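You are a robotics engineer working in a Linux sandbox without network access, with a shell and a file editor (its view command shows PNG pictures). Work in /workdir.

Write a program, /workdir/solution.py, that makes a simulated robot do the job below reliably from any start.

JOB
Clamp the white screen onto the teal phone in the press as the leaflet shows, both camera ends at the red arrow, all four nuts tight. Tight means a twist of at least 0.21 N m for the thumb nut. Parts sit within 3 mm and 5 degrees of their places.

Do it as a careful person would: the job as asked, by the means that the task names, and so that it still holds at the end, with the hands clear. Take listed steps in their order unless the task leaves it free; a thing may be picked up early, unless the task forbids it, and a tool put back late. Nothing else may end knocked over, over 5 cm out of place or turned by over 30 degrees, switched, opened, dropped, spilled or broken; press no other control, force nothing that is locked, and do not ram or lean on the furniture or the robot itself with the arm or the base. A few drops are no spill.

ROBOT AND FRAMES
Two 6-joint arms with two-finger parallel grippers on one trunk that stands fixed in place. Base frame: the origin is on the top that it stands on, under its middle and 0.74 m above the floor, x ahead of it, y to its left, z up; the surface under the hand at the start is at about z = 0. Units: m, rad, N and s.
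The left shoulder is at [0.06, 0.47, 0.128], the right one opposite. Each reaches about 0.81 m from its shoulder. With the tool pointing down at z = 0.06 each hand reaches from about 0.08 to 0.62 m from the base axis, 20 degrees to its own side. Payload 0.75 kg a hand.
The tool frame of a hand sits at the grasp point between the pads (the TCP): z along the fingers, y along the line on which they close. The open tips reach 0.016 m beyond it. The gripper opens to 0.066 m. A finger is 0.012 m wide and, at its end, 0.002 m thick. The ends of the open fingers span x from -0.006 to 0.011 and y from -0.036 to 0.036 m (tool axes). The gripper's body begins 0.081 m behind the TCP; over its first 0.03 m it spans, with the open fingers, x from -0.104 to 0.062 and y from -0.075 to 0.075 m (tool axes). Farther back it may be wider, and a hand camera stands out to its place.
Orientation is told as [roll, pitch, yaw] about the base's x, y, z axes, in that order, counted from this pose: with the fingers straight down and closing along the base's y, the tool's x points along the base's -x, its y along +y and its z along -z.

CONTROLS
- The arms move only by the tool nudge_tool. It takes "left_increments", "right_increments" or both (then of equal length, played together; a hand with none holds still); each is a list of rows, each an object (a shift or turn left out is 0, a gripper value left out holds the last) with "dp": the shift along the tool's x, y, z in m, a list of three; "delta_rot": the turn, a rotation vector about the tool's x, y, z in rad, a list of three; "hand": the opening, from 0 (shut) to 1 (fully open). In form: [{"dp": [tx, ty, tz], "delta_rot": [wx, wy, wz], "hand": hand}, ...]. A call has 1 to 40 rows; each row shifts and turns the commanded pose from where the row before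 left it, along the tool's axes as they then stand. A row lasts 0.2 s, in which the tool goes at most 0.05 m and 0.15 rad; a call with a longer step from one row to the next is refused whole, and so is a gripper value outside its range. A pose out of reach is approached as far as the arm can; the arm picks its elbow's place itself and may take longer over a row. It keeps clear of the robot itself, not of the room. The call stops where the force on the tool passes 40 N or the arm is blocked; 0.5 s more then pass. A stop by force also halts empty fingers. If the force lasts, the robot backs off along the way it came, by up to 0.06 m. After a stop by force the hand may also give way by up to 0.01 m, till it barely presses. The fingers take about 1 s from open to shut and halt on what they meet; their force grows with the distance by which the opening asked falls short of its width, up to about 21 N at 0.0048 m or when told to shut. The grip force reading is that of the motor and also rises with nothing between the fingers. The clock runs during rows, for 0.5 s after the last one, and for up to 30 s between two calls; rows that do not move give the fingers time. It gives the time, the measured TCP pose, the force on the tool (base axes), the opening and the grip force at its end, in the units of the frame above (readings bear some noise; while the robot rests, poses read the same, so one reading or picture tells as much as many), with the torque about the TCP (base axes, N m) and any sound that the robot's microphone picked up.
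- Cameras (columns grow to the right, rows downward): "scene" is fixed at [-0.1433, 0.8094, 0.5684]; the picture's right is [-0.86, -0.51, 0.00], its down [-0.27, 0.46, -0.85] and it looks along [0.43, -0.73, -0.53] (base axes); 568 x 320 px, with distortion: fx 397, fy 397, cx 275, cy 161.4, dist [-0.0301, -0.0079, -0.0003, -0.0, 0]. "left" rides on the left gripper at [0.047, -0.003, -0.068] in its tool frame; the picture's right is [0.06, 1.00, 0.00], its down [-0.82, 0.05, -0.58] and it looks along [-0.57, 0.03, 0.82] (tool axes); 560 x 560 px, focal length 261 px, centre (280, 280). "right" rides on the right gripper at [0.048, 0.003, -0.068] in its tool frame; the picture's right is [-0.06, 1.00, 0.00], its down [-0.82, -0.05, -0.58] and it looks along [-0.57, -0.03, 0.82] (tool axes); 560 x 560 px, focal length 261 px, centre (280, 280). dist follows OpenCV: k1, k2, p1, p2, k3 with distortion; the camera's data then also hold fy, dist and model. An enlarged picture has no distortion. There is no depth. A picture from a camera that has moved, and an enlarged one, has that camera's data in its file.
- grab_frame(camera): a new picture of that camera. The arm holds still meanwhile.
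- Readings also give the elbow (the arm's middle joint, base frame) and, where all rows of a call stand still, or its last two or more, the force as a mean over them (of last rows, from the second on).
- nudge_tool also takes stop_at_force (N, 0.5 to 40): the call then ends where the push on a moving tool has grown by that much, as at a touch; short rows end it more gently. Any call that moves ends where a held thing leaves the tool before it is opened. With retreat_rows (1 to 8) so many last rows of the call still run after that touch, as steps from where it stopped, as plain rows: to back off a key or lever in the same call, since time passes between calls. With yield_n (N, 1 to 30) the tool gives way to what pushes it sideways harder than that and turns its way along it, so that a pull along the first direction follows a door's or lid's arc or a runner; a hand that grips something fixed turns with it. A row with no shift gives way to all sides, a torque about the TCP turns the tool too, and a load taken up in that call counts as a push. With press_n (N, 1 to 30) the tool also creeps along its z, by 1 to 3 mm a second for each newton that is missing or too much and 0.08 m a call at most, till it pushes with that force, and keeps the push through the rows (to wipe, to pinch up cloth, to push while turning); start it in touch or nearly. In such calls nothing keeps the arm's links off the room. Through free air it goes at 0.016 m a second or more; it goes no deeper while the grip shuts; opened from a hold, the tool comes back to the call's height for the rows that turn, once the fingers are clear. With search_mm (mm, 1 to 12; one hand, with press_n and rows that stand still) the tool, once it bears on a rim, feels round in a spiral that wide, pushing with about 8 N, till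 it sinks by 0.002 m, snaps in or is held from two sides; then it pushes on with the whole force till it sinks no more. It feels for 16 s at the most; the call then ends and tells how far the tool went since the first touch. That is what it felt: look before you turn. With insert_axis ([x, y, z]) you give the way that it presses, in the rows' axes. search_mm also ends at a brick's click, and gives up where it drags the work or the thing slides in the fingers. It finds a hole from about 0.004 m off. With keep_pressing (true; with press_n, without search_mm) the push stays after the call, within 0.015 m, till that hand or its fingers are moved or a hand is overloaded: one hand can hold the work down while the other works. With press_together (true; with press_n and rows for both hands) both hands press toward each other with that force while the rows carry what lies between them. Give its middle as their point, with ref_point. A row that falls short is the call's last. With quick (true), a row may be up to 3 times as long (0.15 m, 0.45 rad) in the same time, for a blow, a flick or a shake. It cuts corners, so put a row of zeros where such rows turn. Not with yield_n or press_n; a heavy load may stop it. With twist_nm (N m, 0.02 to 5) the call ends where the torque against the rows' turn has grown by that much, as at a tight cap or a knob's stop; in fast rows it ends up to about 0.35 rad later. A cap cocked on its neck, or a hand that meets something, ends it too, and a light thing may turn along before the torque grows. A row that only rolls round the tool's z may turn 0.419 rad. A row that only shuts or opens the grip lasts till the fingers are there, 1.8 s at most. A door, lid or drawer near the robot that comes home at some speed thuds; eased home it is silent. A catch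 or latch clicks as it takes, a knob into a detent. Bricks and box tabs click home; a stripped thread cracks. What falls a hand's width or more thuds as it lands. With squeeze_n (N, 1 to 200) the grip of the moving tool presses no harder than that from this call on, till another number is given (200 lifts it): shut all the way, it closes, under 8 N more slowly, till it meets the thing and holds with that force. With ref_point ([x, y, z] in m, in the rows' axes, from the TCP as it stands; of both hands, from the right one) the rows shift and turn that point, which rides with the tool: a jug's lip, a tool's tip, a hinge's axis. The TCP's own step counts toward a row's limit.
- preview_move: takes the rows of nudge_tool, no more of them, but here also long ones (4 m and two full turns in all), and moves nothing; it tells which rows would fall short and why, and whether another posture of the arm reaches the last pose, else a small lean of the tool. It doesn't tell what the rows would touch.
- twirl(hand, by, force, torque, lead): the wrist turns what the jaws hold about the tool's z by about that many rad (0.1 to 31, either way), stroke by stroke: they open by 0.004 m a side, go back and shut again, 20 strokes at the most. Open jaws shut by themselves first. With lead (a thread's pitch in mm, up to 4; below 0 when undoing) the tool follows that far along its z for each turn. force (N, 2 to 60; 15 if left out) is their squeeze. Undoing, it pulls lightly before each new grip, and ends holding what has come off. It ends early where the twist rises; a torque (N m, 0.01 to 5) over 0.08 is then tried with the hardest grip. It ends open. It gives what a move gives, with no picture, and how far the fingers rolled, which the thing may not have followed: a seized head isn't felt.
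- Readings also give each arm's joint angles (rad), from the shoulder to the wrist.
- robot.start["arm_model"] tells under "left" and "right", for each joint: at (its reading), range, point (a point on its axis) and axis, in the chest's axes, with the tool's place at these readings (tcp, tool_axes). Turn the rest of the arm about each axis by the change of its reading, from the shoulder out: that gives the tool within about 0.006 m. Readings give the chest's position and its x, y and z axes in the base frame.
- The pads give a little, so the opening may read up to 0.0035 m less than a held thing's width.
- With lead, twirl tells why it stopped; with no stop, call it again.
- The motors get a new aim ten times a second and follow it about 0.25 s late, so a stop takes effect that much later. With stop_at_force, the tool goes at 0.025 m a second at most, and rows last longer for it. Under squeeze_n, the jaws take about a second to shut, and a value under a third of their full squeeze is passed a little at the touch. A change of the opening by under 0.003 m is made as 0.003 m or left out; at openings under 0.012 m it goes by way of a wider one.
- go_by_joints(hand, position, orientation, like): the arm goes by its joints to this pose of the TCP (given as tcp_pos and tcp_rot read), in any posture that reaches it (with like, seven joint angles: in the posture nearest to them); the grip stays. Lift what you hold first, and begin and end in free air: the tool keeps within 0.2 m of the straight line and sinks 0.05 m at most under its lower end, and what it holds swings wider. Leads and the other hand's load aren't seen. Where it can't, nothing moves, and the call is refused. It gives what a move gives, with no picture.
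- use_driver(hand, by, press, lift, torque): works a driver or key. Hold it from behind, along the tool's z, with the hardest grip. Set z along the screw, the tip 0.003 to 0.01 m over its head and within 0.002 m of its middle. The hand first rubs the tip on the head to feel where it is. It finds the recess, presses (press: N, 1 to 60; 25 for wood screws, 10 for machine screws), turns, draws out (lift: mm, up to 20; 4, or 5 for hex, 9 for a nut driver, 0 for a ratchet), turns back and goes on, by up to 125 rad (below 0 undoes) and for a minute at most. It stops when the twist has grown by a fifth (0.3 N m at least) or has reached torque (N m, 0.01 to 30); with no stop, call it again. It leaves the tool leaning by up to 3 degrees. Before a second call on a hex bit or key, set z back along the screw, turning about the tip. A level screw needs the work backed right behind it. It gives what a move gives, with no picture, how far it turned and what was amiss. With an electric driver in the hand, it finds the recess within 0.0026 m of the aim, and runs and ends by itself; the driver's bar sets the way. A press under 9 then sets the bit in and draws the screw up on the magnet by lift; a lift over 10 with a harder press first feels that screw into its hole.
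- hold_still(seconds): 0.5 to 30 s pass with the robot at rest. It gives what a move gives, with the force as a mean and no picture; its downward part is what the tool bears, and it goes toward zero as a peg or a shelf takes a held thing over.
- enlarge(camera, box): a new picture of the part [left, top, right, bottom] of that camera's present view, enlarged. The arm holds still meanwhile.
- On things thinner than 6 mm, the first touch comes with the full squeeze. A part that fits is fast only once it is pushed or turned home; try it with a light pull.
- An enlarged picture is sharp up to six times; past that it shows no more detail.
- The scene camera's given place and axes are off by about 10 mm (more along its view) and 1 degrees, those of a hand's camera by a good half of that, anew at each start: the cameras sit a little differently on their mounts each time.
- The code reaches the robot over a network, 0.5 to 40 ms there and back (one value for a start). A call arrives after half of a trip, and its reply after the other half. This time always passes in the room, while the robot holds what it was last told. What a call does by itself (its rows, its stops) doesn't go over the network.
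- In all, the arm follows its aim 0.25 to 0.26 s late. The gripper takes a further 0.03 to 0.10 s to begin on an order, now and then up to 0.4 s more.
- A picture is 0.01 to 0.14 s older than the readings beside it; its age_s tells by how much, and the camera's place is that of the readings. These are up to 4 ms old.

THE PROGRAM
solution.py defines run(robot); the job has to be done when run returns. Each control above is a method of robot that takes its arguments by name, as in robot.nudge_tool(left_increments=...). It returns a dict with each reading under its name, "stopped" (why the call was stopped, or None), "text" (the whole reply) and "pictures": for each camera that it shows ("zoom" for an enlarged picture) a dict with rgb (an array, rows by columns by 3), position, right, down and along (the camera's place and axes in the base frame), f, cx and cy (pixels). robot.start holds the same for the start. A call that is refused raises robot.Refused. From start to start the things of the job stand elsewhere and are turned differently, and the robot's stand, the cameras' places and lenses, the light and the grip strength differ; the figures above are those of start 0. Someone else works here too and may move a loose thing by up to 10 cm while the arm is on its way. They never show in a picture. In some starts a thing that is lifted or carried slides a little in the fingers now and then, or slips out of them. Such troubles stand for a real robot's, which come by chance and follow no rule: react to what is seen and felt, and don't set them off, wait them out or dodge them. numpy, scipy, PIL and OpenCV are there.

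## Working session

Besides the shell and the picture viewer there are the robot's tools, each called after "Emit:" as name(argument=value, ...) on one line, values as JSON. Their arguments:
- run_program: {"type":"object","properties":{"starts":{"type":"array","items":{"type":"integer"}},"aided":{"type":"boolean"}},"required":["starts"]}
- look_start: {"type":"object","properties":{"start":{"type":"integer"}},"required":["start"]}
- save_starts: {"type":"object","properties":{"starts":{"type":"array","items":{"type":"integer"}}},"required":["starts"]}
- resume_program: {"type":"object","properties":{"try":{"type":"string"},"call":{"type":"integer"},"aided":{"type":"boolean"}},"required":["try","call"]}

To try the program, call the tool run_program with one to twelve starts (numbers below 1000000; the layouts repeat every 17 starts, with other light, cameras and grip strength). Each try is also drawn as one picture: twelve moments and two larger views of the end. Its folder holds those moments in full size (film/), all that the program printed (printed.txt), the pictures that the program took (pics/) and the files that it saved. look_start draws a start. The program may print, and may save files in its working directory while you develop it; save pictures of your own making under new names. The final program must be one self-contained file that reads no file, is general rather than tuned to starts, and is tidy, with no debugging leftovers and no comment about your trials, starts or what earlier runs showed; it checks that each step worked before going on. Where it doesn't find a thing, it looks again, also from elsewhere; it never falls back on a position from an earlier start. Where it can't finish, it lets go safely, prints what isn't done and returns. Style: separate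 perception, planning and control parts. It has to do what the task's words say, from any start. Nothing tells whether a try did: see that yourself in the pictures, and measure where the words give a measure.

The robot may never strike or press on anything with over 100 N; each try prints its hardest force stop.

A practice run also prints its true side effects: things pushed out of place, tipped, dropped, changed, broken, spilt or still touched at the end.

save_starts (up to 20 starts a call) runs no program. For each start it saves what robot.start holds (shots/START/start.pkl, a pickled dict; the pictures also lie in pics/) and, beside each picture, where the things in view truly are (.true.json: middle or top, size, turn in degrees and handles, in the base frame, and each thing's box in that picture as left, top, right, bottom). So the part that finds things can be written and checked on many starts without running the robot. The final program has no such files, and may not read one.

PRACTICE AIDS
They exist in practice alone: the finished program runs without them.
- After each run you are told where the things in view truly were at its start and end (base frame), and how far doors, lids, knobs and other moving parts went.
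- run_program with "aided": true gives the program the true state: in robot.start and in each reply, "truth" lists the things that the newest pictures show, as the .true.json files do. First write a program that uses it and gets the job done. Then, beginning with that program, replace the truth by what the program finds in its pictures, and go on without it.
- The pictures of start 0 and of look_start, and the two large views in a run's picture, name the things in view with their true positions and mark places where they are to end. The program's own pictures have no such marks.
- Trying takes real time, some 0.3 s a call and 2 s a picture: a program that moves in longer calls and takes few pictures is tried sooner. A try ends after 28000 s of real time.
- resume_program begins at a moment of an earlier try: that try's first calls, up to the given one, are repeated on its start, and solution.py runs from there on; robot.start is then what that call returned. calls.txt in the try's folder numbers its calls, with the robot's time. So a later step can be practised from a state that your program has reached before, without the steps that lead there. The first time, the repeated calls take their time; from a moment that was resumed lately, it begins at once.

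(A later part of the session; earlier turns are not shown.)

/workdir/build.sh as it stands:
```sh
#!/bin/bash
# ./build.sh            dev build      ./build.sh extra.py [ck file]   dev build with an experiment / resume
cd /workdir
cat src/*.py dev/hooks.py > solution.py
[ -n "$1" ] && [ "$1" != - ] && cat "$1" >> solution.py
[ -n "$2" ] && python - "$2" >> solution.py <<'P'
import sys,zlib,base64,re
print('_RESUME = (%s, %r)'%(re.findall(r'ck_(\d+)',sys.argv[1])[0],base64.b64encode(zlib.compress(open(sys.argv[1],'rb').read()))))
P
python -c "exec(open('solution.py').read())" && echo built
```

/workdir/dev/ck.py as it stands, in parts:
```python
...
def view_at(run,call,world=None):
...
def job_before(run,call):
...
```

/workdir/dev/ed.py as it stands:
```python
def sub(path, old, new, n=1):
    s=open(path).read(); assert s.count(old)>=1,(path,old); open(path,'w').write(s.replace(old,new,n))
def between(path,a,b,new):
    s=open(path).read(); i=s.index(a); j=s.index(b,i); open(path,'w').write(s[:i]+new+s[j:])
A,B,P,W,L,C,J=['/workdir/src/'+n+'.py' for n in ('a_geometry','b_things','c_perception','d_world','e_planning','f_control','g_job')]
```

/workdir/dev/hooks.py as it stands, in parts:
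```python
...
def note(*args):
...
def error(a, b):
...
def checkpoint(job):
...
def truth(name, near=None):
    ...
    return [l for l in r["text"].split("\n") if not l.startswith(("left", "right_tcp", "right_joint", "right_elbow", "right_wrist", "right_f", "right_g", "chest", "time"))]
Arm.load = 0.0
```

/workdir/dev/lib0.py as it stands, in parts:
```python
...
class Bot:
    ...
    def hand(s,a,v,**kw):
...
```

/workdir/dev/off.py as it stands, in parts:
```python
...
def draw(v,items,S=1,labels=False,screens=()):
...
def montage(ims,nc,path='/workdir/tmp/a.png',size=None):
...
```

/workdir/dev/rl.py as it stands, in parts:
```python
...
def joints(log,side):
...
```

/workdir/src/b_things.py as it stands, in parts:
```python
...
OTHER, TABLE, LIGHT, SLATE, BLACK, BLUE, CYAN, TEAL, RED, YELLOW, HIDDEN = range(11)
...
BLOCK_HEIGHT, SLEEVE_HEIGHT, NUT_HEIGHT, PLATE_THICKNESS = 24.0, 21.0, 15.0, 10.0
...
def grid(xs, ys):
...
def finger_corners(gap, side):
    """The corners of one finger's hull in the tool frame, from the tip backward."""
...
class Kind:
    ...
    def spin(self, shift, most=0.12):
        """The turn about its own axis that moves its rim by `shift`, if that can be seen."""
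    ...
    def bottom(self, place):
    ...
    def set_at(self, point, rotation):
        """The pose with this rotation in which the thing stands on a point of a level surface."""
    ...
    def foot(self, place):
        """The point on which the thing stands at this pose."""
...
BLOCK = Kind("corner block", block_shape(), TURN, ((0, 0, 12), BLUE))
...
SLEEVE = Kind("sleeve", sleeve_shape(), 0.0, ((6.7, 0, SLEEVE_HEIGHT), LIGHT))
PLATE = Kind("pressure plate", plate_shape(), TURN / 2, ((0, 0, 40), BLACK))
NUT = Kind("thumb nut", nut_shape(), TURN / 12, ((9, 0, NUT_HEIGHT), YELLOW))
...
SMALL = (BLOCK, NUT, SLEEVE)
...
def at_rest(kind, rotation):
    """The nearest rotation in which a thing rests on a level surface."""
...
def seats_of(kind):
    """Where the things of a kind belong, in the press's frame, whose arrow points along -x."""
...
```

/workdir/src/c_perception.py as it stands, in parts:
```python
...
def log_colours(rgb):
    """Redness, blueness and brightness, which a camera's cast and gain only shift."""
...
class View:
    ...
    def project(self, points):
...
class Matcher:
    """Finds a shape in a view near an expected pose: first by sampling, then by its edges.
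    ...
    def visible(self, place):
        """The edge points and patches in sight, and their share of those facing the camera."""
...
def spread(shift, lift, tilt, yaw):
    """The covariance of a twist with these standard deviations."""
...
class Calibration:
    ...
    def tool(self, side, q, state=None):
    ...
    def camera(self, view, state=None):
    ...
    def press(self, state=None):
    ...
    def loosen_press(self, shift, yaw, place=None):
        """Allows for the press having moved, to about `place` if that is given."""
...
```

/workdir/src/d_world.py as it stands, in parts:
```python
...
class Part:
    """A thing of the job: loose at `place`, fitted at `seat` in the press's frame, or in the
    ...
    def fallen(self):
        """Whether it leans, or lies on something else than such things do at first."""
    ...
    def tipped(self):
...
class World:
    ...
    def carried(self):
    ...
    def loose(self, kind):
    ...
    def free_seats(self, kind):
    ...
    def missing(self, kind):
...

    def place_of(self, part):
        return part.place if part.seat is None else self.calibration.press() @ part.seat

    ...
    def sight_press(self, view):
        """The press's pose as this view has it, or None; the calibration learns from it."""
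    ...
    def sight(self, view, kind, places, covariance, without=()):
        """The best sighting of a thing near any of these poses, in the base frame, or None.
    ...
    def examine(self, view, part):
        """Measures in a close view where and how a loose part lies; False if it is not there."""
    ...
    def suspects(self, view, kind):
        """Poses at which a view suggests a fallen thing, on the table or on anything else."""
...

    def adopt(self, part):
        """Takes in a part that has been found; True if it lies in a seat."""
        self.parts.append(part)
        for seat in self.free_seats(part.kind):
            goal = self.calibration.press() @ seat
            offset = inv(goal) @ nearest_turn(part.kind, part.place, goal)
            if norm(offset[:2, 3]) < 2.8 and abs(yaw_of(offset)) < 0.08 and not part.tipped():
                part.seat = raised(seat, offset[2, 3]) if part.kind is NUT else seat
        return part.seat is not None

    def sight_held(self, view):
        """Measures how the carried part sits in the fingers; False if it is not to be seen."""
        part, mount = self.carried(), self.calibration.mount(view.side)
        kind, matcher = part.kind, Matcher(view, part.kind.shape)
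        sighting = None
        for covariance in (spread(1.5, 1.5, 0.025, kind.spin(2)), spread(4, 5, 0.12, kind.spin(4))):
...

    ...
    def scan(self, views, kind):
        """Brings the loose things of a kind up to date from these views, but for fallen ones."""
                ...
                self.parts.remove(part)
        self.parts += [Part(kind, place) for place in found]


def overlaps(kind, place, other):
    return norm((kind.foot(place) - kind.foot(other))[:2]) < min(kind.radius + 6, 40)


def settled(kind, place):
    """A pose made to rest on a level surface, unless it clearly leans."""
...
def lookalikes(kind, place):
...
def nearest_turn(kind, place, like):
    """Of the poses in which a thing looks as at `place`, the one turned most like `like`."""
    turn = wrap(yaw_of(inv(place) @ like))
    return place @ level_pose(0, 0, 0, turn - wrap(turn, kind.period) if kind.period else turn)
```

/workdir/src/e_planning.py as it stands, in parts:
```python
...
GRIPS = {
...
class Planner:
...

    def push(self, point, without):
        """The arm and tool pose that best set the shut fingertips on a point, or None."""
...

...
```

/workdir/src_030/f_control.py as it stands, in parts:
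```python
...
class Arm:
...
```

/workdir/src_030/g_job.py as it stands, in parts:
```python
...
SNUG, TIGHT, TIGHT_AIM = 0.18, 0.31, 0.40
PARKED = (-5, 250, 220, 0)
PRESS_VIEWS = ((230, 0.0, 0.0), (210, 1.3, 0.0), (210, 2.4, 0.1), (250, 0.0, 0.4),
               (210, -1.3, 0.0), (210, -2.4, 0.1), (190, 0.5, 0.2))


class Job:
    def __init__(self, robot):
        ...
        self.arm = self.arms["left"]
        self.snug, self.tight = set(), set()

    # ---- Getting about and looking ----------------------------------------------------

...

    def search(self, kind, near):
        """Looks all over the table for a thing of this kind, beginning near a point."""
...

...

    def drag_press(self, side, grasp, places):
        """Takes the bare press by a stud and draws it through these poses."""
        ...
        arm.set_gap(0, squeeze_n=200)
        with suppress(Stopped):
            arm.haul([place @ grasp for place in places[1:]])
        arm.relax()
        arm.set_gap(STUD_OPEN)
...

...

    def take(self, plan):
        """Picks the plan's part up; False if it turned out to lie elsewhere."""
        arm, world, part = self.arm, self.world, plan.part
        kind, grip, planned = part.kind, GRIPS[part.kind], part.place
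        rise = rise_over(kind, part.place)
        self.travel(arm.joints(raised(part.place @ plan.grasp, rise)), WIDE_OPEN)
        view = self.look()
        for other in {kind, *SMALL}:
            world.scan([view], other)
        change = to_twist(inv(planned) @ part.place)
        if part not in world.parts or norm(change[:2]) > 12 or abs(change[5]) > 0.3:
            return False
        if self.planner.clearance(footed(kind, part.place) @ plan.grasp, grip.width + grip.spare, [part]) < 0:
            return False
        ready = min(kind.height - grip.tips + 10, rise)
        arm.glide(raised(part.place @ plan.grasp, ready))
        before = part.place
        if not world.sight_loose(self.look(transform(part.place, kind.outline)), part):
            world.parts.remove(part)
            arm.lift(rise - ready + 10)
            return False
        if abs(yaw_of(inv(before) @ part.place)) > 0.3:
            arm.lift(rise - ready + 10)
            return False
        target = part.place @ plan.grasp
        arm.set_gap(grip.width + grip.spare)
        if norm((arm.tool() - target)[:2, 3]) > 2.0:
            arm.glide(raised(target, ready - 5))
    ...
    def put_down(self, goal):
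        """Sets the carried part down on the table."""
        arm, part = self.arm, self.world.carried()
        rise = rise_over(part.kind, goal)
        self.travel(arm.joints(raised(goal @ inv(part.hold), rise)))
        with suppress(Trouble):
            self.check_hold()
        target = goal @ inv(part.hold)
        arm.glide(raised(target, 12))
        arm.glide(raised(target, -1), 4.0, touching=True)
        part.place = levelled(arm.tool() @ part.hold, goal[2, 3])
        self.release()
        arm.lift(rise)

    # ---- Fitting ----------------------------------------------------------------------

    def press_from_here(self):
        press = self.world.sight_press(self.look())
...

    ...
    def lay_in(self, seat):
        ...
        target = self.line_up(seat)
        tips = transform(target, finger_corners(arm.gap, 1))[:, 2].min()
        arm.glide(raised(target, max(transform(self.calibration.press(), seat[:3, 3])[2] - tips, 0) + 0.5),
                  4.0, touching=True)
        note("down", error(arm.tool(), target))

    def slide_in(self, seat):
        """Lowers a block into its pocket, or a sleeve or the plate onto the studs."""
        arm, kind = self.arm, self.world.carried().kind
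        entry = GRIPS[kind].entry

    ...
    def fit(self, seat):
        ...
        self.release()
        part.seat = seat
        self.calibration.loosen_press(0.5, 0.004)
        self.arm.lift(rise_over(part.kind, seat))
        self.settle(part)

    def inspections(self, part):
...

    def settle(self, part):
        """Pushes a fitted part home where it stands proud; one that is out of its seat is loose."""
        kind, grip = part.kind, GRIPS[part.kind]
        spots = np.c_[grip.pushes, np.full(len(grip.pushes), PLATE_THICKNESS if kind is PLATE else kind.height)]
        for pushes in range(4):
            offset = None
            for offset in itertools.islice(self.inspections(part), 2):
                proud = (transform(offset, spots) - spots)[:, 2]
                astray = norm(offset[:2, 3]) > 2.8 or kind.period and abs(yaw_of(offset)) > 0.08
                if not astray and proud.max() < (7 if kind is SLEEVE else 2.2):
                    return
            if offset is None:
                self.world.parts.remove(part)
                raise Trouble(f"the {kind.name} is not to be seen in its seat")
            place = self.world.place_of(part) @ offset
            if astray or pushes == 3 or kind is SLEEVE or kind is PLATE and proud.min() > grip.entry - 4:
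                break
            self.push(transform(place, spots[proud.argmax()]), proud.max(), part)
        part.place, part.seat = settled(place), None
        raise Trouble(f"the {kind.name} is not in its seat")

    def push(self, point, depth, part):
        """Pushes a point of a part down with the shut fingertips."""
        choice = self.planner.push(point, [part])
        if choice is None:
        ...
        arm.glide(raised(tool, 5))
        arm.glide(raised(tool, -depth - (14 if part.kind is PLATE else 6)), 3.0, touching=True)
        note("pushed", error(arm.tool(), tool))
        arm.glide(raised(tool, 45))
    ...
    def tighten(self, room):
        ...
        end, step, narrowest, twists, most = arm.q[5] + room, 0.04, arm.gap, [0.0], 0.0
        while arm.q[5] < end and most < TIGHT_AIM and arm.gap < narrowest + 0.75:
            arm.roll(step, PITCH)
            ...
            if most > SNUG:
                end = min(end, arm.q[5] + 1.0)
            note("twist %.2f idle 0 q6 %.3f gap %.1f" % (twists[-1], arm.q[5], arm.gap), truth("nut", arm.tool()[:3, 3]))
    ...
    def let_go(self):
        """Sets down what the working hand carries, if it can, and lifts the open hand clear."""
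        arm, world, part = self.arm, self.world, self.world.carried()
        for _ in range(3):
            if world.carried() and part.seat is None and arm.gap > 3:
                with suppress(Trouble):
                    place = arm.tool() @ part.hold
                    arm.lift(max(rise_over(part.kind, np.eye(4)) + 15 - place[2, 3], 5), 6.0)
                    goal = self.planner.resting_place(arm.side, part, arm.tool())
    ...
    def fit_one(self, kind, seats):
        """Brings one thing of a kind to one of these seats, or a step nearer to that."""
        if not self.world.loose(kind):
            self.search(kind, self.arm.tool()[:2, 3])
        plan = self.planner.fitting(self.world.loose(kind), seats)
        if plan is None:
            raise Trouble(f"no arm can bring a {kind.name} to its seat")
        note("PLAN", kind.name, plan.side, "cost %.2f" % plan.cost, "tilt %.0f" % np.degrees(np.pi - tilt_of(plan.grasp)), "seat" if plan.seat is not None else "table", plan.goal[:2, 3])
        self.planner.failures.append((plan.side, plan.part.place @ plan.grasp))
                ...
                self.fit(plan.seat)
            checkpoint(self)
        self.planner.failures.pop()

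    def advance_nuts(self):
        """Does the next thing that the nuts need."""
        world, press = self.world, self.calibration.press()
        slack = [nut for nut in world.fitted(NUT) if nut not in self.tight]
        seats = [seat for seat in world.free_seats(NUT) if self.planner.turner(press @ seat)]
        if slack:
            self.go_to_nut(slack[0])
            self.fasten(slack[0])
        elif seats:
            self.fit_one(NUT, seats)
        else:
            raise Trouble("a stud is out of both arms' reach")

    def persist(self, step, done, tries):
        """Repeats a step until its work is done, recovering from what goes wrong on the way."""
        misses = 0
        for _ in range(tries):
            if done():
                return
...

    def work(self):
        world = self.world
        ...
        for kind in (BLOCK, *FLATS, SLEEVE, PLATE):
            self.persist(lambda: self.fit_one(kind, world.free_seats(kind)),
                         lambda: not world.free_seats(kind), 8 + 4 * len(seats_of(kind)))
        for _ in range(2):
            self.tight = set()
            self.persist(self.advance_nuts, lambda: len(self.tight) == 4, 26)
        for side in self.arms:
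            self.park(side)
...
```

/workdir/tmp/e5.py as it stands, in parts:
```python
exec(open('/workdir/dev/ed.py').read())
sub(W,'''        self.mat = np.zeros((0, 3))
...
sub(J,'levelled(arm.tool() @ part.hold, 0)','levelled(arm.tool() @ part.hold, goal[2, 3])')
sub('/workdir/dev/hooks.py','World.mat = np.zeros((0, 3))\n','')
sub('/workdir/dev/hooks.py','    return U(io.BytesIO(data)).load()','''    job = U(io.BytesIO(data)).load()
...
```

```bash
cd /workdir && grep -n -B14 -A3 "slipped from" runs/030*13*/out.txt | cut -c1-150 | head -80
```

```text
270-[703 973s] twist 0.35 idle 0 q6 1.471 gap 25.5 [(array([ 331., -117.,    8.]), -94.0, 0, [0.0, 0.015])]
271-[704 974s] twist 0.35 idle 0 q6 1.501 gap 25.5 [(array([ 331., -117.,    8.]), -94.0, 0, [0.0, 0.015])]
272-[705 975s] twist 0.33 idle 0 q6 1.549 gap 25.5 [(array([ 331., -117.,    8.]), -94.0, 0, [0.0, 0.015])]
273-[706 976s] twist 0.39 idle 0 q6 1.581 gap 25.7 [(array([ 331., -117.,    8.]), -94.0, 0, [0.0, 0.015])]
274-[707 977s] twist 0.12 idle 0 q6 1.630 gap 25.2 [(array([ 331., -117.,    8.]), -94.0, 0, [0.0, 0.015])]
275-[708 978s] twist 0.32 idle 0 q6 1.668 gap 25.2 [(array([ 331., -117.,    8.]), -94.0, 0, [0.0, 0.015])]
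276-[709 979s] twist 0.25 idle 0 q6 1.708 gap 25.0 [(array([ 331., -117.,    8.]), -94.0, 0, [0.0, 0.015])]
277-[710 980s] twist 0.14 idle 0 q6 1.752 gap 24.2 [(array([ 331., -117.,    8.]), -94.0, 0, [0.0, 0.015])]
278-[711 981s] twist 0.13 idle 0 q6 1.800 gap 23.7 [(array([ 331., -117.,    8.]), -94.0, 0, [0.0, 0.015])]
279-[712 982s] twist 0.23 idle 0 q6 1.879 gap 23.1 [(array([ 331., -117.,    8.]), -94.0, 0, [0.0, 0.015])]
280-[713 983s] twist 0.26 idle 0 q6 1.910 gap 22.9 [(array([ 331., -117.,    8.]), -94.0, 0, [0.0, 0.015])]
281-[714 984s] twist 0.28 idle 0 q6 1.943 gap 22.9 [(array([ 331., -117.,    8.]), -94.0, 0, [0.0, 0.015])]
282-[715 985s] twist 0.27 idle 0 q6 1.979 gap 22.1 [(array([ 331., -117.,    8.]), -94.0, 0, [0.0, 0.015])]
283-[716 986s] twist 0.42 idle 0 q6 2.001 gap 22.1 [(array([ 331., -117.,    8.]), -94.0, 0, [0.0, 0.015])]
284:[717 986s] TROUBLE the nut has slipped from the fingers
285-[718 988s] ODD nudge_tool stopped in row 2 (right hand): the held thing left the tool; the commanded pose is now the measured one []
286-[727 1003s] nut z 48.78 [ 0.5   0.37 -3.8 ] [(array([ 331., -117.,    8.]), -94.0, 0, [0.0, 0.015])]
287-[731 1007s] nut z 48.94 [-0.99  0.58 -3.58] [(array([ 331., -117.,    8.]), -94.0, 0, [0.0, 0.015])]
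--
392-[930 1238s] twist 0.16 idle 0 q6 1.300 gap 25.2 [(array([ 331., -117.,    8.]), -94.0, 0, [0.0, 0.015])]
393-[931 1239s] twist 0.38 idle 0 q6 1.422 gap 25.2 [(array([ 331., -117.,    8.]), -94.0, 0, [0.0, 0.015])]
394-[932 1240s] twist 0.38 idle 0 q6 1.455 gap 25.2 [(array([ 331., -117.,    8.]), -94.0, 0, [0.0, 0.015])]
395-[933 1241s] twist 0.37 idle 0 q6 1.494 gap 25.2 [(array([ 331., -117.,    8.]), -94.0, 0, [0.0, 0.015])]
396-[934 1242s] twist 0.37 idle 0 q6 1.526 gap 25.2 [(array([ 331., -117.,    8.]), -94.0, 0, [0.0, 0.015])]
397-[935 1243s] twist 0.34 idle 0 q6 1.565 gap 25.5 [(array([ 331., -117.,    8.]), -94.0, 0, [0.0, 0.015])]
398-[936 1244s] twist 0.36 idle 0 q6 1.597 gap 25.5 [(array([ 331., -117.,    8.]), -94.0, 0, [0.0, 0.015])]
399-[937 1245s] twist 0.31 idle 0 q6 1.635 gap 25.5 [(array([ 331., -117.,    8.]), -94.0, 0, [0.0, 0.015])]
400-[938 1246s] twist 0.34 idle 0 q6 1.670 gap 25.5 [(array([ 331., -117.,    8.]), -94.0, 0, [0.0, 0.015])]
401-[939 1247s] twist 0.10 idle 0 q6 1.721 gap 25.2 [(array([ 331., -117.,    8.]), -94.0, 0, [0.0, 0.015])]
402-[940 1248s] twist 0.27 idle 0 q6 1.757 gap 25.2 [(array([ 331., -117.,    8.]), -94.0, 0, [0.0, 0.015])]
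403-[941 1249s] twist 0.02 idle 0 q6 1.812 gap 23.7 [(array([ 331., -117.,    8.]), -94.0, 0, [0.0, 0.015])]
404-[942 1250s] twist 0.09 idle 0 q6 1.856 gap 23.1 [(array([ 331., -117.,    8.]), -94.0, 0, [0.0, 0.015])]
405-[943 1251s] twist 0.09 idle 0 q6 1.937 gap 22.4 [(array([ 331., -117.,    8.]), -94.0, 0, [0.0, 0.015])]
406:[944 1252s] TROUBLE the nut has slipped from the fingers
407-[956 1270s] nut z 48.89 [1.15 0.77 2.63] [(array([ 331., -117.,    8.]), -94.0, 0, [0.0, 0.015])]
408-[960 1273s] nut z 48.82 [ 0.04 -1.2  -1.76] [(array([ 331., -117.,    8.]), -94.0, 0, [0.0, 0.015])]
409-[963 1276s] twist 0.02 idle 0 q6 -0.997 gap 25.5 [(array([ 331., -117.,    8.]), -94.0, 0, [0.0, 0.015])]
```

```bash
cd /workdir && for r in runs/027_start13 runs/029_start1 runs/029_start2 runs/030_start13 runs/030_start14 runs/030_start15 runs/029_start6 runs/029_start8; do echo == $r; grep -E "PLAN|\] press|stud " $r/out.txt | grep -B2 -A1 "press False" | cut -c1-110; done
```

```text
== runs/027_start13
[374 512s] press [ 0.04 -0.25  0.28  0.03  0.01 -0.02]
[383 521s] PLAN cushion left cost 1.49 tilt 18 seat [411.34 -46.13]
[401 541s] press False
[404 543s] press [-0.15  0.05  0.14  0.    0.04  0.02]
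--
[500 649s] press [-0.05  0.08  0.26 -0.01 -0.03  0.03]
[510 660s] PLAN sleeve right cost 1.90 tilt 30 seat [421.77  51.28]
[528 685s] press False
[531 687s] press False
[548 709s] PLAN pressure plate right cost 0.21 tilt 6 seat [410.51 -46.8 ]
--
[970 1204s] press [-0.2  -0.41  0.25 -0.05  0.    0.11]
[974 1209s] PLAN thumb nut right cost 0.35 tilt 0 seat [337.21  16.63]
[991 1235s] press False
[994 1237s] stud False
== runs/029_start1
[298 438s] press [ 0.11 -0.12  0.02 -0.06 -0.06 -0.01]
[313 454s] PLAN bezel right cost 0.63 tilt 0 seat [292.4  -46.07]
[332 479s] press False
[335 482s] press False
[357 516s] PLAN screen left cost 1.01 tilt 12 seat [292.54 -45.72]
== runs/029_start2
[462 638s] press [-0.02  0.39 -0.01  0.06 -0.17  0.04]
[474 651s] PLAN sleeve right cost 2.14 tilt 30 seat [417.47  58.74]
[491 680s] press False
[494 682s] press False
[506 696s] PLAN pressure plate right cost 0.50 tilt 12 seat [370.18 -28.15]
== runs/030_start13
[368 552s] press [0.07 0.18 0.01 0.06 0.02 0.01]
[379 563s] PLAN cushion left cost 1.64 tilt 18 seat [401.36 -26.04]
[397 588s] press False
[400 590s] press [-0.13  0.04  0.06 -0.01  0.06 -0.01]
--
[498 707s] press [ 0.23  0.06  0.38 -0.01 -0.02  0.03]
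[510 720s] PLAN sleeve right cost 2.86 tilt 30 seat [428.17  67.89]
[529 755s] press False
[532 757s] press False
[543 773s] PLAN pressure plate right cost 1.09 tilt 18 seat [400.46 -26.73]
== runs/030_start14
[481 663s] PLAN sleeve right cost 1.09 tilt 24 seat [370.46  28.07]
[484 669s] PLAN sleeve right cost 1.36 tilt 18 seat [370.46  28.07]
[503 705s] press False
[506 707s] press False
[520 723s] PLAN pressure plate right cost 0.20 tilt 0 seat [339.05 -65.26]
== runs/030_start15
[841 1224s] PLAN thumb nut right cost 0.05 tilt 0 table [200.   0.]
[862 1252s] PLAN thumb nut left cost 0.03 tilt 0 seat [286.05 143.28]
[881 1283s] press False
[883 1284s] stud [ 0.77 -0.13 -0.18  0.    0.    0.  ]
== runs/029_start6
[882 1199s] PLAN thumb nut right cost 0.58 tilt 0 table [200.   0.]
[903 1233s] PLAN thumb nut left cost 0.58 tilt 0 seat [409.75  56.22]
[922 1266s] press False
[924 1267s] stud [-1.42  1.55  0.26  0.    0.    0.  ]
== runs/029_start8
[939 1257s] PLAN thumb nut right cost 0.02 tilt 0 table [200.   0.]
[960 1289s] PLAN thumb nut left cost 0.02 tilt 0 seat [394.12 162.03]
[978 1320s] press False
[980 1321s] stud [-1.96  0.8   0.28  0.    0.    0.  ]
```

```bash
cd /workdir && cat > tmp/ed9.py <<'EOF'
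exec(open('/workdir/dev/ed.py').read())
sub(J,'''        self.snug, self.tight = set(), set()
''','''        self.snug, self.tight = set(), set()
        self.unchecked = None
''')
between(J,'    def search(self','    def drag_press','''    def close_look(self, part):
        """Measures how a loose part lies in an enlarged view; False if it is not there."""
        around = transform(part.place, part.kind.outline)
        if part.fallen():
            around = np.r_[around - 8, around + 8]
        return self.world.examine(self.look(around), part)

    def find_fallen(self, view, kind):
        """Looks closer wherever a view suggests a fallen thing, and takes in the first found."""
        for place in self.world.suspects(view, kind):
            part = Part(kind, place)
            note("suspect", kind.name, place[:3, 3])
            if self.close_look(part) and self.world.adopt(part):
                if part.seat is not None and kind is not NUT:
                    self.unchecked = part
                return

    def search(self, kind):
        """Looks all over the table for a thing of this kind, beginning under the hand."""
        near = self.arm.tool()[:2, 3]
        spots = np.r_[[near], grid((60, 220, 380, 540), range(-560, 561, 160))]
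        spots = spots[np.argsort(norm(spots - near, axis=1))]
        for viewpoint, spot in [*itertools.product(SEARCH_VIEWS[:1], spots[:5]),
                                *itertools.product(SEARCH_VIEWS[1:], spots[:1]),
                                *itertools.product(SEARCH_VIEWS[:1], spots[5:]),
                                *itertools.product(SEARCH_VIEWS[1:2], spots[1:])]:
            self.use("left" if spot[1] > 0 else "right")
            for view in self.views_of(np.r_[spot, 0], [viewpoint]):
                note("search", kind.name, spot)
                self.world.take_stock(view, kind)
                if self.world.missing(kind):
                    self.find_fallen(view, kind)
            if not self.world.missing(kind):
                return
        raise Trouble(f"a {kind.name} is nowhere to be seen")

    def check_press(self):
        """Finds the press again after work that may have shifted it."""
        self.calibration.loosen_press(2, 0.012)
        for k, view in enumerate(self.views_of_press()):
            before = self.calibration.press()
            if self.world.sight_press(view) is not None:
                note("check press", error(self.calibration.press(), before), truth("base"))
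                return
            self.calibration.loosen_press(5 * 1.6 ** k, 0.04 * 1.2 ** k)
        raise Trouble("the press is no longer to be seen")

''')
sub(J,'''               (210, -1.3, 0.0), (210, -2.4, 0.1), (190, 0.5, 0.2))
''','''               (210, -1.3, 0.0), (210, -2.4, 0.1), (190, 0.5, 0.2))
SEARCH_VIEWS = ((230, 0.0, 0.0), (210, 1.8, 0.0), (210, -1.8, 0.0))
''')
between(J,'    def take(self','        target = part.place @ plan.grasp\n','''    def take(self, plan):
        """Picks the plan's part up; False if it turned out to lie elsewhere."""
        arm, world, part = self.arm, self.world, plan.part
        kind, grip, planned = part.kind, GRIPS[part.kind], part.place

        def as_planned():
            change = to_twist(inv(planned) @ part.place)
            note("change", change[:3], np.degrees(change[3:]))
            return (part in world.parts and norm(change[:3]) < 12 and norm(change[3:]) < 0.3
                    and self.planner.clearance(footed(kind, part.place) @ plan.grasp,
                                               grip.width + grip.spare, [part]) > 0)
        rise = rise_over(kind, part.place)
        self.travel(arm.joints(raised(part.place @ plan.grasp, rise)), WIDE_OPEN)
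        world.take_stock(self.look(), kind)
        if part.fallen() and not self.close_look(part):
            world.parts.remove(part)
        if not as_planned():
            return False
        top = transform(part.place, kind.shape.corners)[:, 2].max()
        ready = min(top - tips_of(part.place @ plan.grasp) + 10, rise)
        arm.glide(raised(part.place @ plan.grasp, ready))
        if not self.close_look(part):
            world.parts.remove(part)
        if not as_planned():
            arm.lift(rise - ready + 10)
            return False
''')
between(J,'        arm, part = self.arm, self.world.carried()\n        rise = rise_over(part.kind, goal)','    # ---- Fitting','''        arm, part = self.arm, self.world.carried()
        kind, rise = part.kind, rise_over(part.kind, goal)
        self.travel(arm.joints(raised(goal @ inv(part.hold), rise)))
        with suppress(Trouble):
            self.check_hold()
        target = goal @ inv(part.hold)
        arm.glide(raised(target, 12))
        arm.glide(raised(target, -1), 4.0, touching=True)
        place = arm.tool() @ part.hold
        part.place = kind.set_at(np.r_[kind.foot(place)[:2], kind.bottom(goal)], at_rest(kind, place[:3, :3]))
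        note("put down", kind.foot(part.place), part.place[2, :3], error(arm.tool(), target))
        self.release()
        arm.lift(rise)

''')
sub(J,'''        tips = transform(target, finger_corners(arm.gap, 1))[:, 2].min()
        arm.glide(raised(target, max(transform(self.calibration.press(), seat[:3, 3])[2] - tips, 0) + 0.5),
                  4.0, touching=True)
''','''        arm.glide(raised(target, max(seat[2, 3] - tips_of(target), 0) + 0.5), 4.0, touching=True)
''')
sub(J,'''        arm, part = self.arm, self.world.carried()
        target = self.line_up(seat)
        arm.glide(raised(target, max(seat''','''        arm, target = self.arm, self.line_up(seat)
        arm.glide(raised(target, max(seat''')
sub(J,'''                note("down", error(arm.tool(), target))
                return
''','''                note("down", error(arm.tool(), target))
                if height() > 1.8 and kind is PLATE:
                    arm.feel_in(3, 6)
                    note("felt", error(arm.tool(), target))
                return
''')
sub(J,'''        part.seat = seat
        self.calibration.loosen_press(0.5, 0.004)
        self.arm.lift(rise_over(part.kind, seat))
        self.settle(part)
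''','''        part.seat, self.unchecked = seat, part
        self.calibration.loosen_press(0.5, 0.004)
        self.arm.lift(rise_over(part.kind, seat))
''')
between(J,'    def settle(self','    def push(self','''    def settle(self, part):
        """Pushes a fitted part home where it stands proud; one that is out of its seat is loose."""
        kind, grip = part.kind, GRIPS[part.kind]
        spots = np.c_[grip.pushes, np.full(len(grip.pushes), PLATE_THICKNESS if kind is PLATE else kind.height)]
        for pushes_left in reversed(range({SLEEVE: 1, PLATE: 3}.get(kind, 4))):
            offset = None
            for offset in itertools.islice(self.inspections(part), 2):
                proud = (transform(offset, spots) - spots)[:, 2]
                astray = norm(offset[:2, 3]) > 2.8 or kind.period and abs(yaw_of(offset)) > 0.08
                if not astray and proud.max() < (7 if kind is SLEEVE else 2.2):
                    self.unchecked = None
                    return
            if offset is None:
                self.world.parts.remove(part)
                break
            place = self.world.place_of(part) @ offset
            if astray or not pushes_left or kind is PLATE and proud.min() > grip.entry - 4:
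                part.place, part.seat = settled(kind, place), None
                break
            self.push(transform(place, spots[proud.argmax()]), proud.max(), part)
        self.unchecked = None
        raise Trouble(f"the {kind.name} is not in its seat")

''')
sub(J,'''        arm.glide(raised(tool, -depth - (14 if part.kind is PLATE else 6)), 3.0, touching=True)
''','''        with suppress(Stopped):
            arm.glide(raised(tool, -depth - (10 if part.kind is PLATE else 6)), 3.0, touching=True)
''')
sub(J,'''        while arm.q[5] < end and most < TIGHT_AIM and arm.gap < narrowest + 0.75:''',
'''        while arm.q[5] < end and most < TIGHT_AIM and SLIPPING < arm.gap < narrowest + 0.75:''')
sub(J,'''                end = min(end, arm.q[5] + 1.0)''','''                end = min(end, arm.q[5] + (1.0 if most < TIGHT else 0.25))''')
sub(J,'''PARKED = ''','''SLIPPING = 24.3
PARKED = ''')
sub(J,'''        arm, world, part = self.arm, self.world, self.world.carried()
        for _ in range(3):
            if world.carried() and part.seat''','''        arm, world, part = self.arm, self.world, self.world.carried()
        if part:
            with suppress(Trouble):
                arm.set_gap(0)
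        for _ in range(3):
            if world.carried() and part.seat''')
sub(J,'''        if not self.world.loose(kind):
            self.search(kind, self.arm.tool()[:2, 3])
        plan = self.planner.fitting(self.world.loose(kind), seats)
        if plan is None:
            raise''','''        plan = self.planner.fitting(self.world.loose(kind), seats)
        if plan is None:
            self.world.forget(kind)
            raise''')
sub(J,'''            checkpoint(self)
        self.planner.failures.pop()
''','''            checkpoint(self)
        self.planner.failures.pop()

    def advance(self, kind):
        """Does the next thing that the parts of a kind need."""
        world = self.world
        if self.unchecked:
            self.settle(self.unchecked)
            checkpoint(self)
        elif world.missing(kind):
            self.search(kind)
        elif kind is NUT:
            self.advance_nuts()
        else:
            self.fit_one(kind, world.free_seats(kind))

    def done(self, kind):
        if kind is NUT:
            return len(self.tight) == 4
        return not self.unchecked and not self.world.free_seats(kind)
''')
between(J,'    def persist(self','    def work','''    def complete(self, kind):
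        """Works on the parts of a kind until they are done, recovering from what goes wrong."""
        misses = 0
        for _ in range(16 + 7 * len(seats_of(kind))):
            if self.done(kind):
                return
            fitted = len(self.world.fitted()) + len(self.tight) - bool(self.unchecked)
            try:
                self.advance(kind)
            except Trouble as trouble:
                note("TROUBLE", trouble)
                misses += 1
                if misses == 8:
                    raise
                self.let_go()
                if misses % 2 == 0:
                    with suppress(Trouble):
                        self.check_press()
                if misses == 4:
                    self.world.forget(kind)
            if len(self.world.fitted()) + len(self.tight) - bool(self.unchecked) > fitted:
                misses = 0
        if not self.done(kind):
            raise Trouble("the work does not get on")

''')
sub(J,'''            self.persist(lambda: self.fit_one(kind, world.free_seats(kind)),
                         lambda: not world.free_seats(kind), 8 + 4 * len(seats_of(kind)))
''','''            self.complete(kind)
''')
sub(J,'''            self.persist(self.advance_nuts, lambda: len(self.tight) == 4, 26)
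''','''            self.complete(NUT)
''')
sub(W,'''    def place_of(self, part):''','''    def forget(self, kind):
        self.parts = [part for part in self.parts if part not in self.loose(kind)]

    def place_of(self, part):''')
between(W,'    def adopt(self','    def sight_held','''    def adopt(self, part):
        """Takes in a part that has been found, loose or in a seat; False if it is known already."""
        kind = part.kind
        if any(other.kind is kind and norm(kind.foot(self.place_of(other)) - kind.foot(part.place)) < 12
               for other in self.parts):
            return False
        for seat in self.free_seats(kind):
            goal = self.calibration.press() @ seat
            offset = inv(goal) @ nearest_turn(kind, part.place, goal)
            if norm(offset[:2, 3]) < 2.8 and abs(yaw_of(offset)) < 0.08 and not part.tipped():
                part.seat = raised(seat, offset[2, 3]) if kind is NUT else seat
        self.parts.append(part)
        return True

''')
sub(W,'''        self.parts += [Part(kind, place) for place in found]
''','''        self.parts += [Part(kind, place) for place in found]

    def take_stock(self, view, kind):
        """Brings the things of a kind, and all small things, up to date from one view."""
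        for other in dict.fromkeys((kind, *SMALL)):
            self.scan([view], other)
''')
sub(W,'''    turn = wrap(yaw_of(inv(place) @ like))
''','''    if kind is SLEEVE and place[:3, 2] @ like[:3, 2] < 0:
        place = place @ pose((0, 0, SLEEVE_HEIGHT), rot_y(np.pi))
    turn = wrap(yaw_of(inv(place) @ like))
''')
sub('/workdir/dev/hooks.py','Arm.load = 0.0','Arm.load = 0.0\nJob.unchecked = None')
EOF
cp -r src src_mid && python tmp/ed9.py && ./build.sh && cat dev/rl.py | head -30
```

```text
built
# read a run's log
exec(open('/workdir/dev/off.py').read())
def load(run):
    out=[];f=open(f'/workdir/runs/{run}/log.pkl','rb')
    while True:
        try: out.append(pickle.load(f))
        except EOFError: return out
def pic(r):
    p=list(r['pictures'].values())[0];return {**p,'rgb':cv2.imdecode(np.frombuffer(p['rgb'],'u1'),1)}
def joints(log,side):
    aim=rdt(log[0][2],side);out=[]
    for i,(n,kw,r) in enumerate(log):
        if n!='nudge_tool' or side+'_increments' not in kw: continue
        for row in kw[side+'_increments']: aim=aim@from_twist(np.r_[np.array(row.get('dp',(0,0,0)))*1e3,row.get('delta_rot',(0,0,0))])
        M=rdt(r,side)
        out.append((i,len(kw[side+'_increments']),LK[side].inverse(aim),LK[side].inverse(M),aim,M,r))
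        if r['stopped']: aim=M
    return out
```

```bash
cd /workdir && cat dev/off.py | head -20; nproc; (python tmp/st1.py 030_start11 029_start1 > tmp/s1a.txt 2>&1 &) ; (python tmp/st1.py 030_start14 030_start16 > tmp/s1b.txt 2>&1 &); python tmp/pl.py 030_start10; sleep 45; cat tmp/s1a.txt tmp/s1b.txt | sort -k3,3 | cut -c1-110
```

```text
# offline helpers
import pickle,sys,glob
from PIL import Image
for f in sorted(glob.glob('/workdir/src/*.py')): exec(compile(open(f).read(),f,'exec'))
np.set_printoptions(precision=2,suppress=True,linewidth=170)
LK={'left':Linkage((60,470,128)),'right':Linkage((60,-470,128))}
def rdt(r,a): return pose(np.array(r[a+'_tcp_pos'])*1e3,Rotation.from_euler('xyz',r[a+'_tcp_rot']).as_matrix()@FINGERS_DOWN)
def campose(p):
    u,_,v=np.linalg.svd(np.c_[p['right'],p['down'],p['along']]);return pose(np.array(p['position'])*1e3,u@v)
def mkview(l): a=l['arm'];return View(l['pic'],a,LK[a].inverse(rdt(l['r'],a)),l['r'][a+'_finger_gap']*1e3)
PAL=np.array([(128,0,128),(190,170,120),(255,255,255),(70,90,120),(0,0,0),(0,0,255),(0,220,255),(0,130,110),(255,0,0),(255,220,0),(60,60,60)],np.uint8)
def draw(v,items,S=1,labels=False,screens=()):
    im=cv2.resize(PAL[v.labels] if labels else v.rgb,None,fx=S,fy=S,interpolation=cv2.INTER_CUBIC)
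    for sh,T in items:
        e,p,_=Matcher(v,sh,screens).visible(T)
        for pts,c in((e[:,:3],(0,255,0)),(sh.patches[p],(255,0,255))):
            for u in v.project(transform(T,pts)): cv2.circle(im,tuple((((u+.5)*S-.5)*8).astype(int)),7,c,-1,cv2.LINE_AA,3)
    return np.ascontiguousarray(im[::-1,::-1])
def montage(ims,nc,path='/workdir/tmp/a.png',size=None):
    ims=[cv2.resize(i,(size,size),interpolation=cv2.INTER_AREA) if size else i for i in ims]
2
63 corner block left cost 0.05 tilt 0 seat [405.18 113.59] bend [1.4  1.03] 0.3s
99 corner block right cost 0.94 tilt 6 seat [316.27  22.03] bend [1.81 0.83] 0.6s
134 corner block left cost 0.99 tilt 6 seat [357.97 131.28] bend [1.57 1.24] 0.6s
254 silicone pad left cost 1.63 tilt 0 seat [361.05  68.25] bend [2.27 1.  ] 7.1s
294 phone left cost 3.79 tilt 30 seat [361.24  67.77] bend [2.28 1.33] 7.3s
349 bezel left cost 0.64 tilt 0 seat [361.28  68.36] bend [2.03 1.01] 0.2s
378 screen left cost 0.71 tilt 0 seat [361.02  67.68] bend [2.11 1.  ] 0.3s
407 cushion left cost 0.65 tilt 0 seat [360.92  67.64] bend [1.73 1.  ] 0.3s
440 sleeve right cost 0.06 tilt 0 seat [287.48   3.54] bend [1.68 0.83] 0.6s
471 sleeve right cost 0.07 tilt 6 seat [373.53 -28.77] bend [2.16 0.88] 1.2s
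503 sleeve left cost 0.49 tilt 12 seat [348.9  164.77] bend [1.08 1.2 ] 1.3s
538 sleeve right cost 0.04 tilt 0 table [200.   0.] bend [1.72 1.07] 1.9s
029_start1 286 bezel sup 0.99 col 1.00 seen 0.83 z -1.5 tilt 0.004 f 392
029_start1 323 bezel moved
030_start11 264 bezel sup 0.90 col 0.88 seen 1.00 z -0.7 tilt 0.002 f 431
030_start14 308 bezel sup 0.99 col 1.00 seen 0.81 z -0.8 tilt 0.002 f 370
030_start16 346 bezel sup 0.84 col 1.00 seen 0.98 z -0.9 tilt 0.001 f 415
030_start14 201 corner block moved
029_start1 110 corner_block sup 0.96 col 0.62 seen 1.00 z 0.3 tilt 0.005 f 1043
029_start1 141 corner_block sup 0.91 col 0.84 seen 1.00 z -0.1 tilt 0.002 f 1043
029_start1 178 corner_block sup 0.96 col 0.84 seen 1.00 z 0.4 tilt 0.004 f 1043
029_start1 198 corner_block sup 1.00 col 0.84 seen 1.00 z 0.7 tilt 0.006 f 1043
029_start1 78 corner_block sup 0.98 col 0.62 seen 1.00 z -0.8 tilt 0.004 f 1043
030_start11 107 corner_block sup 0.96 col 0.62 seen 1.00 z 0.1 tilt 0.004 f 1043
030_start11 139 corner_block sup 0.93 col 0.68 seen 1.00 z 0.1 tilt 0.006 f 1043
030_start11 168 corner_block sup 0.97 col 0.89 seen 1.00 z 1.1 tilt 0.006 f 1021
030_start11 72 corner_block sup 0.98 col 0.68 seen 1.00 z -0.2 tilt 0.002 f 1043
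030_start14 126 corner_block sup 0.98 col 0.68 seen 1.00 z 0.9 tilt 0.004 f 1043
030_start14 156 corner_block sup 0.92 col 0.95 seen 1.00 z 1.2 tilt 0.006 f 1007
030_start14 95 corner_block sup 0.95 col 0.68 seen 1.00 z -0.1 tilt 0.004 f 1043
030_start16 155 corner_block sup 0.98 col 0.68 seen 1.00 z -0.5 tilt 0.005 f 1043
030_start16 186 corner_block sup 0.94 col 0.68 seen 1.00 z -0.5 tilt 0.002 f 1043
030_start16 219 corner_block sup 0.97 col 0.90 seen 1.00 z 1.3 tilt 0.002 f 1043
030_start16 248 corner_block sup 0.92 col 0.75 seen 1.00 z -0.1 tilt 0.001 f 1043
029_start1 394 cushion sup 0.89 col 1.00 seen 0.82 z -0.5 tilt 0.007 f 388
030_start11 351 cushion sup 0.93 col 1.00 seen 1.00 z 0.4 tilt 0.004 f 438
030_start14 369 cushion sup 1.00 col 1.00 seen 0.75 z 0.4 tilt 0.004 f 378
030_start16 404 cushion sup 1.00 col 1.00 seen 1.00 z -0.1 tilt 0.005 f 417
029_start1 257 phone sup 0.91 col 1.00 seen 0.90 z -1.9 tilt 0.010 f 382
030_start11 231 phone sup 0.83 col 1.00 seen 1.00 z -0.5 tilt 0.006 f 440
030_start14 278 phone sup 0.82 col 0.97 seen 1.00 z -1.6 tilt 0.005 f 402
030_start16 316 phone sup 0.88 col 1.00 seen 1.00 z -1.5 tilt 0.008 f 417
029_start1 572 pressure_plate sup 0.96 col 1.00 seen 0.66 z -0.8 tilt 0.003 f 261
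030_start11 516 pressure_plate sup 0.90 col 1.00 seen 0.65 z -0.4 tilt 0.004 f 261
030_start14 531 pressure_plate sup 0.88 col 1.00 seen 0.65 z -0.0 tilt 0.002 f 261
030_start16 572 pressure_plate sup 0.90 col 1.00 seen 0.63 z -0.7 tilt 0.002 f 261
029_start1 365 screen sup 1.00 col 1.00 seen 0.85 z -1.7 tilt 0.010 f 386
030_start11 315 screen sup 1.00 col 1.00 seen 1.00 z -0.4 tilt 0.002 f 441
030_start14 339 screen sup 1.00 col 1.00 seen 0.85 z -0.3 tilt 0.002 f 374
030_start16 375 screen sup 1.00 col 0.93 seen 1.00 z -1.0 tilt 0.002 f 410
029_start1 228 silicone_pad sup 0.87 col 1.00 seen 0.82 z 0.3 tilt 0.007 f 396
030_start11 200 silicone_pad sup 0.92 col 1.00 seen 1.00 z 0.5 tilt 0.001 f 438
030_start14 234 silicone_pad sup 0.94 col 1.00 seen 0.75 z 0.3 tilt 0.007 f 362
030_start16 280 silicone_pad sup 1.00 col 1.00 seen 1.00 z -0.4 tilt 0.006 f 415
029_start1 443 sleeve sup 0.99 col 1.00 seen 1.00 z 0.5 tilt 0.004 f 1043
029_start1 475 sleeve sup 0.96 col 1.00 seen 1.00 z 0.1 tilt 0.002 f 1043
029_start1 505 sleeve sup 0.97 col 1.00 seen 1.00 z -0.6 tilt 0.013 f 1043
029_start1 535 sleeve sup 1.00 col 1.00 seen 0.81 z 0.1 tilt 0.007 f 1043
030_start11 382 sleeve sup 0.94 col 1.00 seen 1.00 z 0.9 tilt 0.002 f 1043
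030_start11 413 sleeve sup 0.96 col 1.00 seen 1.00 z -0.4 tilt 0.002 f 1043
030_start11 449 sleeve sup 0.88 col 1.00 seen 1.00 z 0.2 tilt 0.003 f 1043
030_start11 482 sleeve sup 0.90 col 1.00 seen 1.00 z 1.0 tilt 0.003 f 1043
030_start14 399 sleeve sup 0.99 col 1.00 seen 1.00 z 0.9 tilt 0.002 f 1043
030_start14 429 sleeve sup 0.94 col 1.00 seen 1.00 z 1.0 tilt 0.002 f 1043
030_start14 459 sleeve sup 0.93 col 1.00 seen 1.00 z 1.1 tilt 0.003 f 1043
030_start14 493 sleeve sup 0.91 col 1.00 seen 1.00 z 0.2 tilt 0.002 f 1043
030_start16 433 sleeve sup 0.95 col 1.00 seen 1.00 z 0.6 tilt 0.002 f 1043
030_start16 465 sleeve sup 0.99 col 1.00 seen 1.00 z -0.3 tilt 0.001 f 1043
030_start16 495 sleeve sup 0.95 col 1.00 seen 1.00 z 0.2 tilt 0.002 f 1043
030_start16 538 sleeve sup 0.95 col 1.00 seen 1.00 z 0.5 tilt 0.003 f 1043
030_start11 1016 thumb nut moved
029_start1 599 thumb_nut sup 1.00 col 1.00 seen 1.00 z -0.4 tilt 0.002 f 1043
029_start1 727 thumb_nut sup 1.00 col 1.00 seen 1.00 z -1.0 tilt 0.004 f 1043
029_start1 840 thumb_nut sup 1.00 col 1.00 seen 1.00 z -0.4 tilt 0.003 f 1043
029_start1 955 thumb_nut sup 1.00 col 1.00 seen 1.00 z -0.5 tilt 0.004 f 1043
029_start1 977 thumb_nut sup 1.00 col 1.00 seen 1.00 z 0.3 tilt 0.003 f 1043
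030_start11 1037 thumb_nut sup 1.00 col 1.00 seen 1.00 z -0.2 tilt 0.002 f 1043
030_start11 544 thumb_nut sup 1.00 col 1.00 seen 1.00 z -0.2 tilt 0.004 f 1043
030_start11 676 thumb_nut sup 1.00 col 1.00 seen 1.00 z 0.1 tilt 0.001 f 1043
030_start11 806 thumb_nut sup 1.00 col 1.00 seen 1.00 z 0.2 tilt 0.002 f 1043
030_start11 828 thumb_nut sup 1.00 col 1.00 seen 1.00 z -0.4 tilt 0.001 f 1043
030_start14 570 thumb_nut sup 1.00 col 1.00 seen 1.00 z 0.7 tilt 0.002 f 1043
030_start14 713 thumb_nut sup 1.00 col 1.00 seen 1.00 z 0.5 tilt 0.004 f 1043
030_start14 835 thumb_nut sup 0.99 col 1.00 seen 1.00 z 0.3 tilt 0.005 f 1043
030_start14 960 thumb_nut sup 0.93 col 1.00 seen 1.00 z -0.1 tilt 0.004 f 1043
030_start14 982 thumb_nut sup 1.00 col 1.00 seen 1.00 z 0.0 tilt 0.002 f 1043
030_start16 1003 thumb_nut sup 0.99 col 1.00 seen 1.00 z 0.5 tilt 0.002 f 1043
030_start16 599 thumb_nut sup 1.00 col 1.00 seen 1.00 z 0.1 tilt 0.003 f 1043
030_start16 703 thumb_nut sup 1.00 col 1.00 seen 1.00 z -0.8 tilt 0.001 f 1043
030_start16 845 thumb_nut sup 0.98 col 1.00 seen 1.00 z -0.7 tilt 0.002 f 1043
030_start16 982 thumb_nut sup 1.00 col 1.00 seen 1.00 z -0.7 tilt 0.002 f 1043
```

```bash
cd /workdir && cat > tmp/k1.py <<'EOF'
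exec(open('/workdir/dev/ck.py').read())
ims=[]
for run,c in (('029_start1',110),('030_start11',107),('030_start16',155)):
    job=job_before(run,c);w=job.world
    at=[np.array(m.split(),float) for m in re.findall(r'\[%d \d+s\] take .* at \[(.*?)\]'%c,open(f'runs/{run}/out.txt').read())][0]
    p=min(w.loose(BLOCK),key=lambda p:norm(p.place[:3,3]-at))
    v=view_at(run,c,w)
    s=w.sight(v,p.kind,lookalikes(p.kind,level_pose(*at,yaw_of(p.place))),spread(2,1.5,0.012,p.kind.spin(2)),[p])
    T=inv(job.calibration.camera(v))@s.place
    ims+=[draw(v,[(BLOCK.shape,T)]),draw(v,[(BLOCK.shape,T)],labels=True)]
    rel=log_colours(v.rgb)-w.table_colours[v.side]
    e,pp,_=Matcher(v,BLOCK.shape).visible(T)
    x,y=v.project(transform(T,BLOCK.shape.patches[pp])).round().astype(int).T
    print(np.c_[BLOCK.shape.patches[pp],rel[y,x],v.labels[y,x]][v.labels[y,x]!=BLUE])
montage(ims,2,size=420)
EOF
python tmp/k1.py
```

```text
[[-8.   12.    4.   -0.1   0.26 -1.24  4.  ]
 [ 8.   12.    4.   -0.14  0.29 -1.16  4.  ]
 [-8.   12.   12.   -0.24  0.4  -1.2   4.  ]
 [ 8.   12.   12.   -0.24  0.39 -1.1   4.  ]
 [-8.   12.   20.   -0.3   0.45 -1.19  4.  ]
 [ 8.   12.   20.   -0.28  0.42 -1.07  4.  ]]
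[[12.   -8.    4.   -0.17  0.34 -0.86  3.  ]
 [12.    8.    4.   -0.18  0.36 -0.88  3.  ]
 [12.   -8.   12.   -0.27  0.42 -0.85  4.  ]
 [12.    8.   12.   -0.26  0.44 -0.88  4.  ]
 [12.   -8.   20.   -0.31  0.45 -0.86  4.  ]
 [12.    8.   20.   -0.33  0.46 -0.85  4.  ]]
[[12.   -8.    4.   -0.15  0.29 -1.04  3.  ]
 [12.    8.    4.   -0.16  0.3  -1.14  3.  ]
 [12.   -8.   12.   -0.23  0.38 -1.1   3.  ]
 [12.    8.   12.   -0.19  0.37 -1.12  3.  ]
 [12.   -8.   20.   -0.24  0.41 -1.07  4.  ]
 [12.    8.   20.   -0.21  0.42 -1.13  4.  ]]
```

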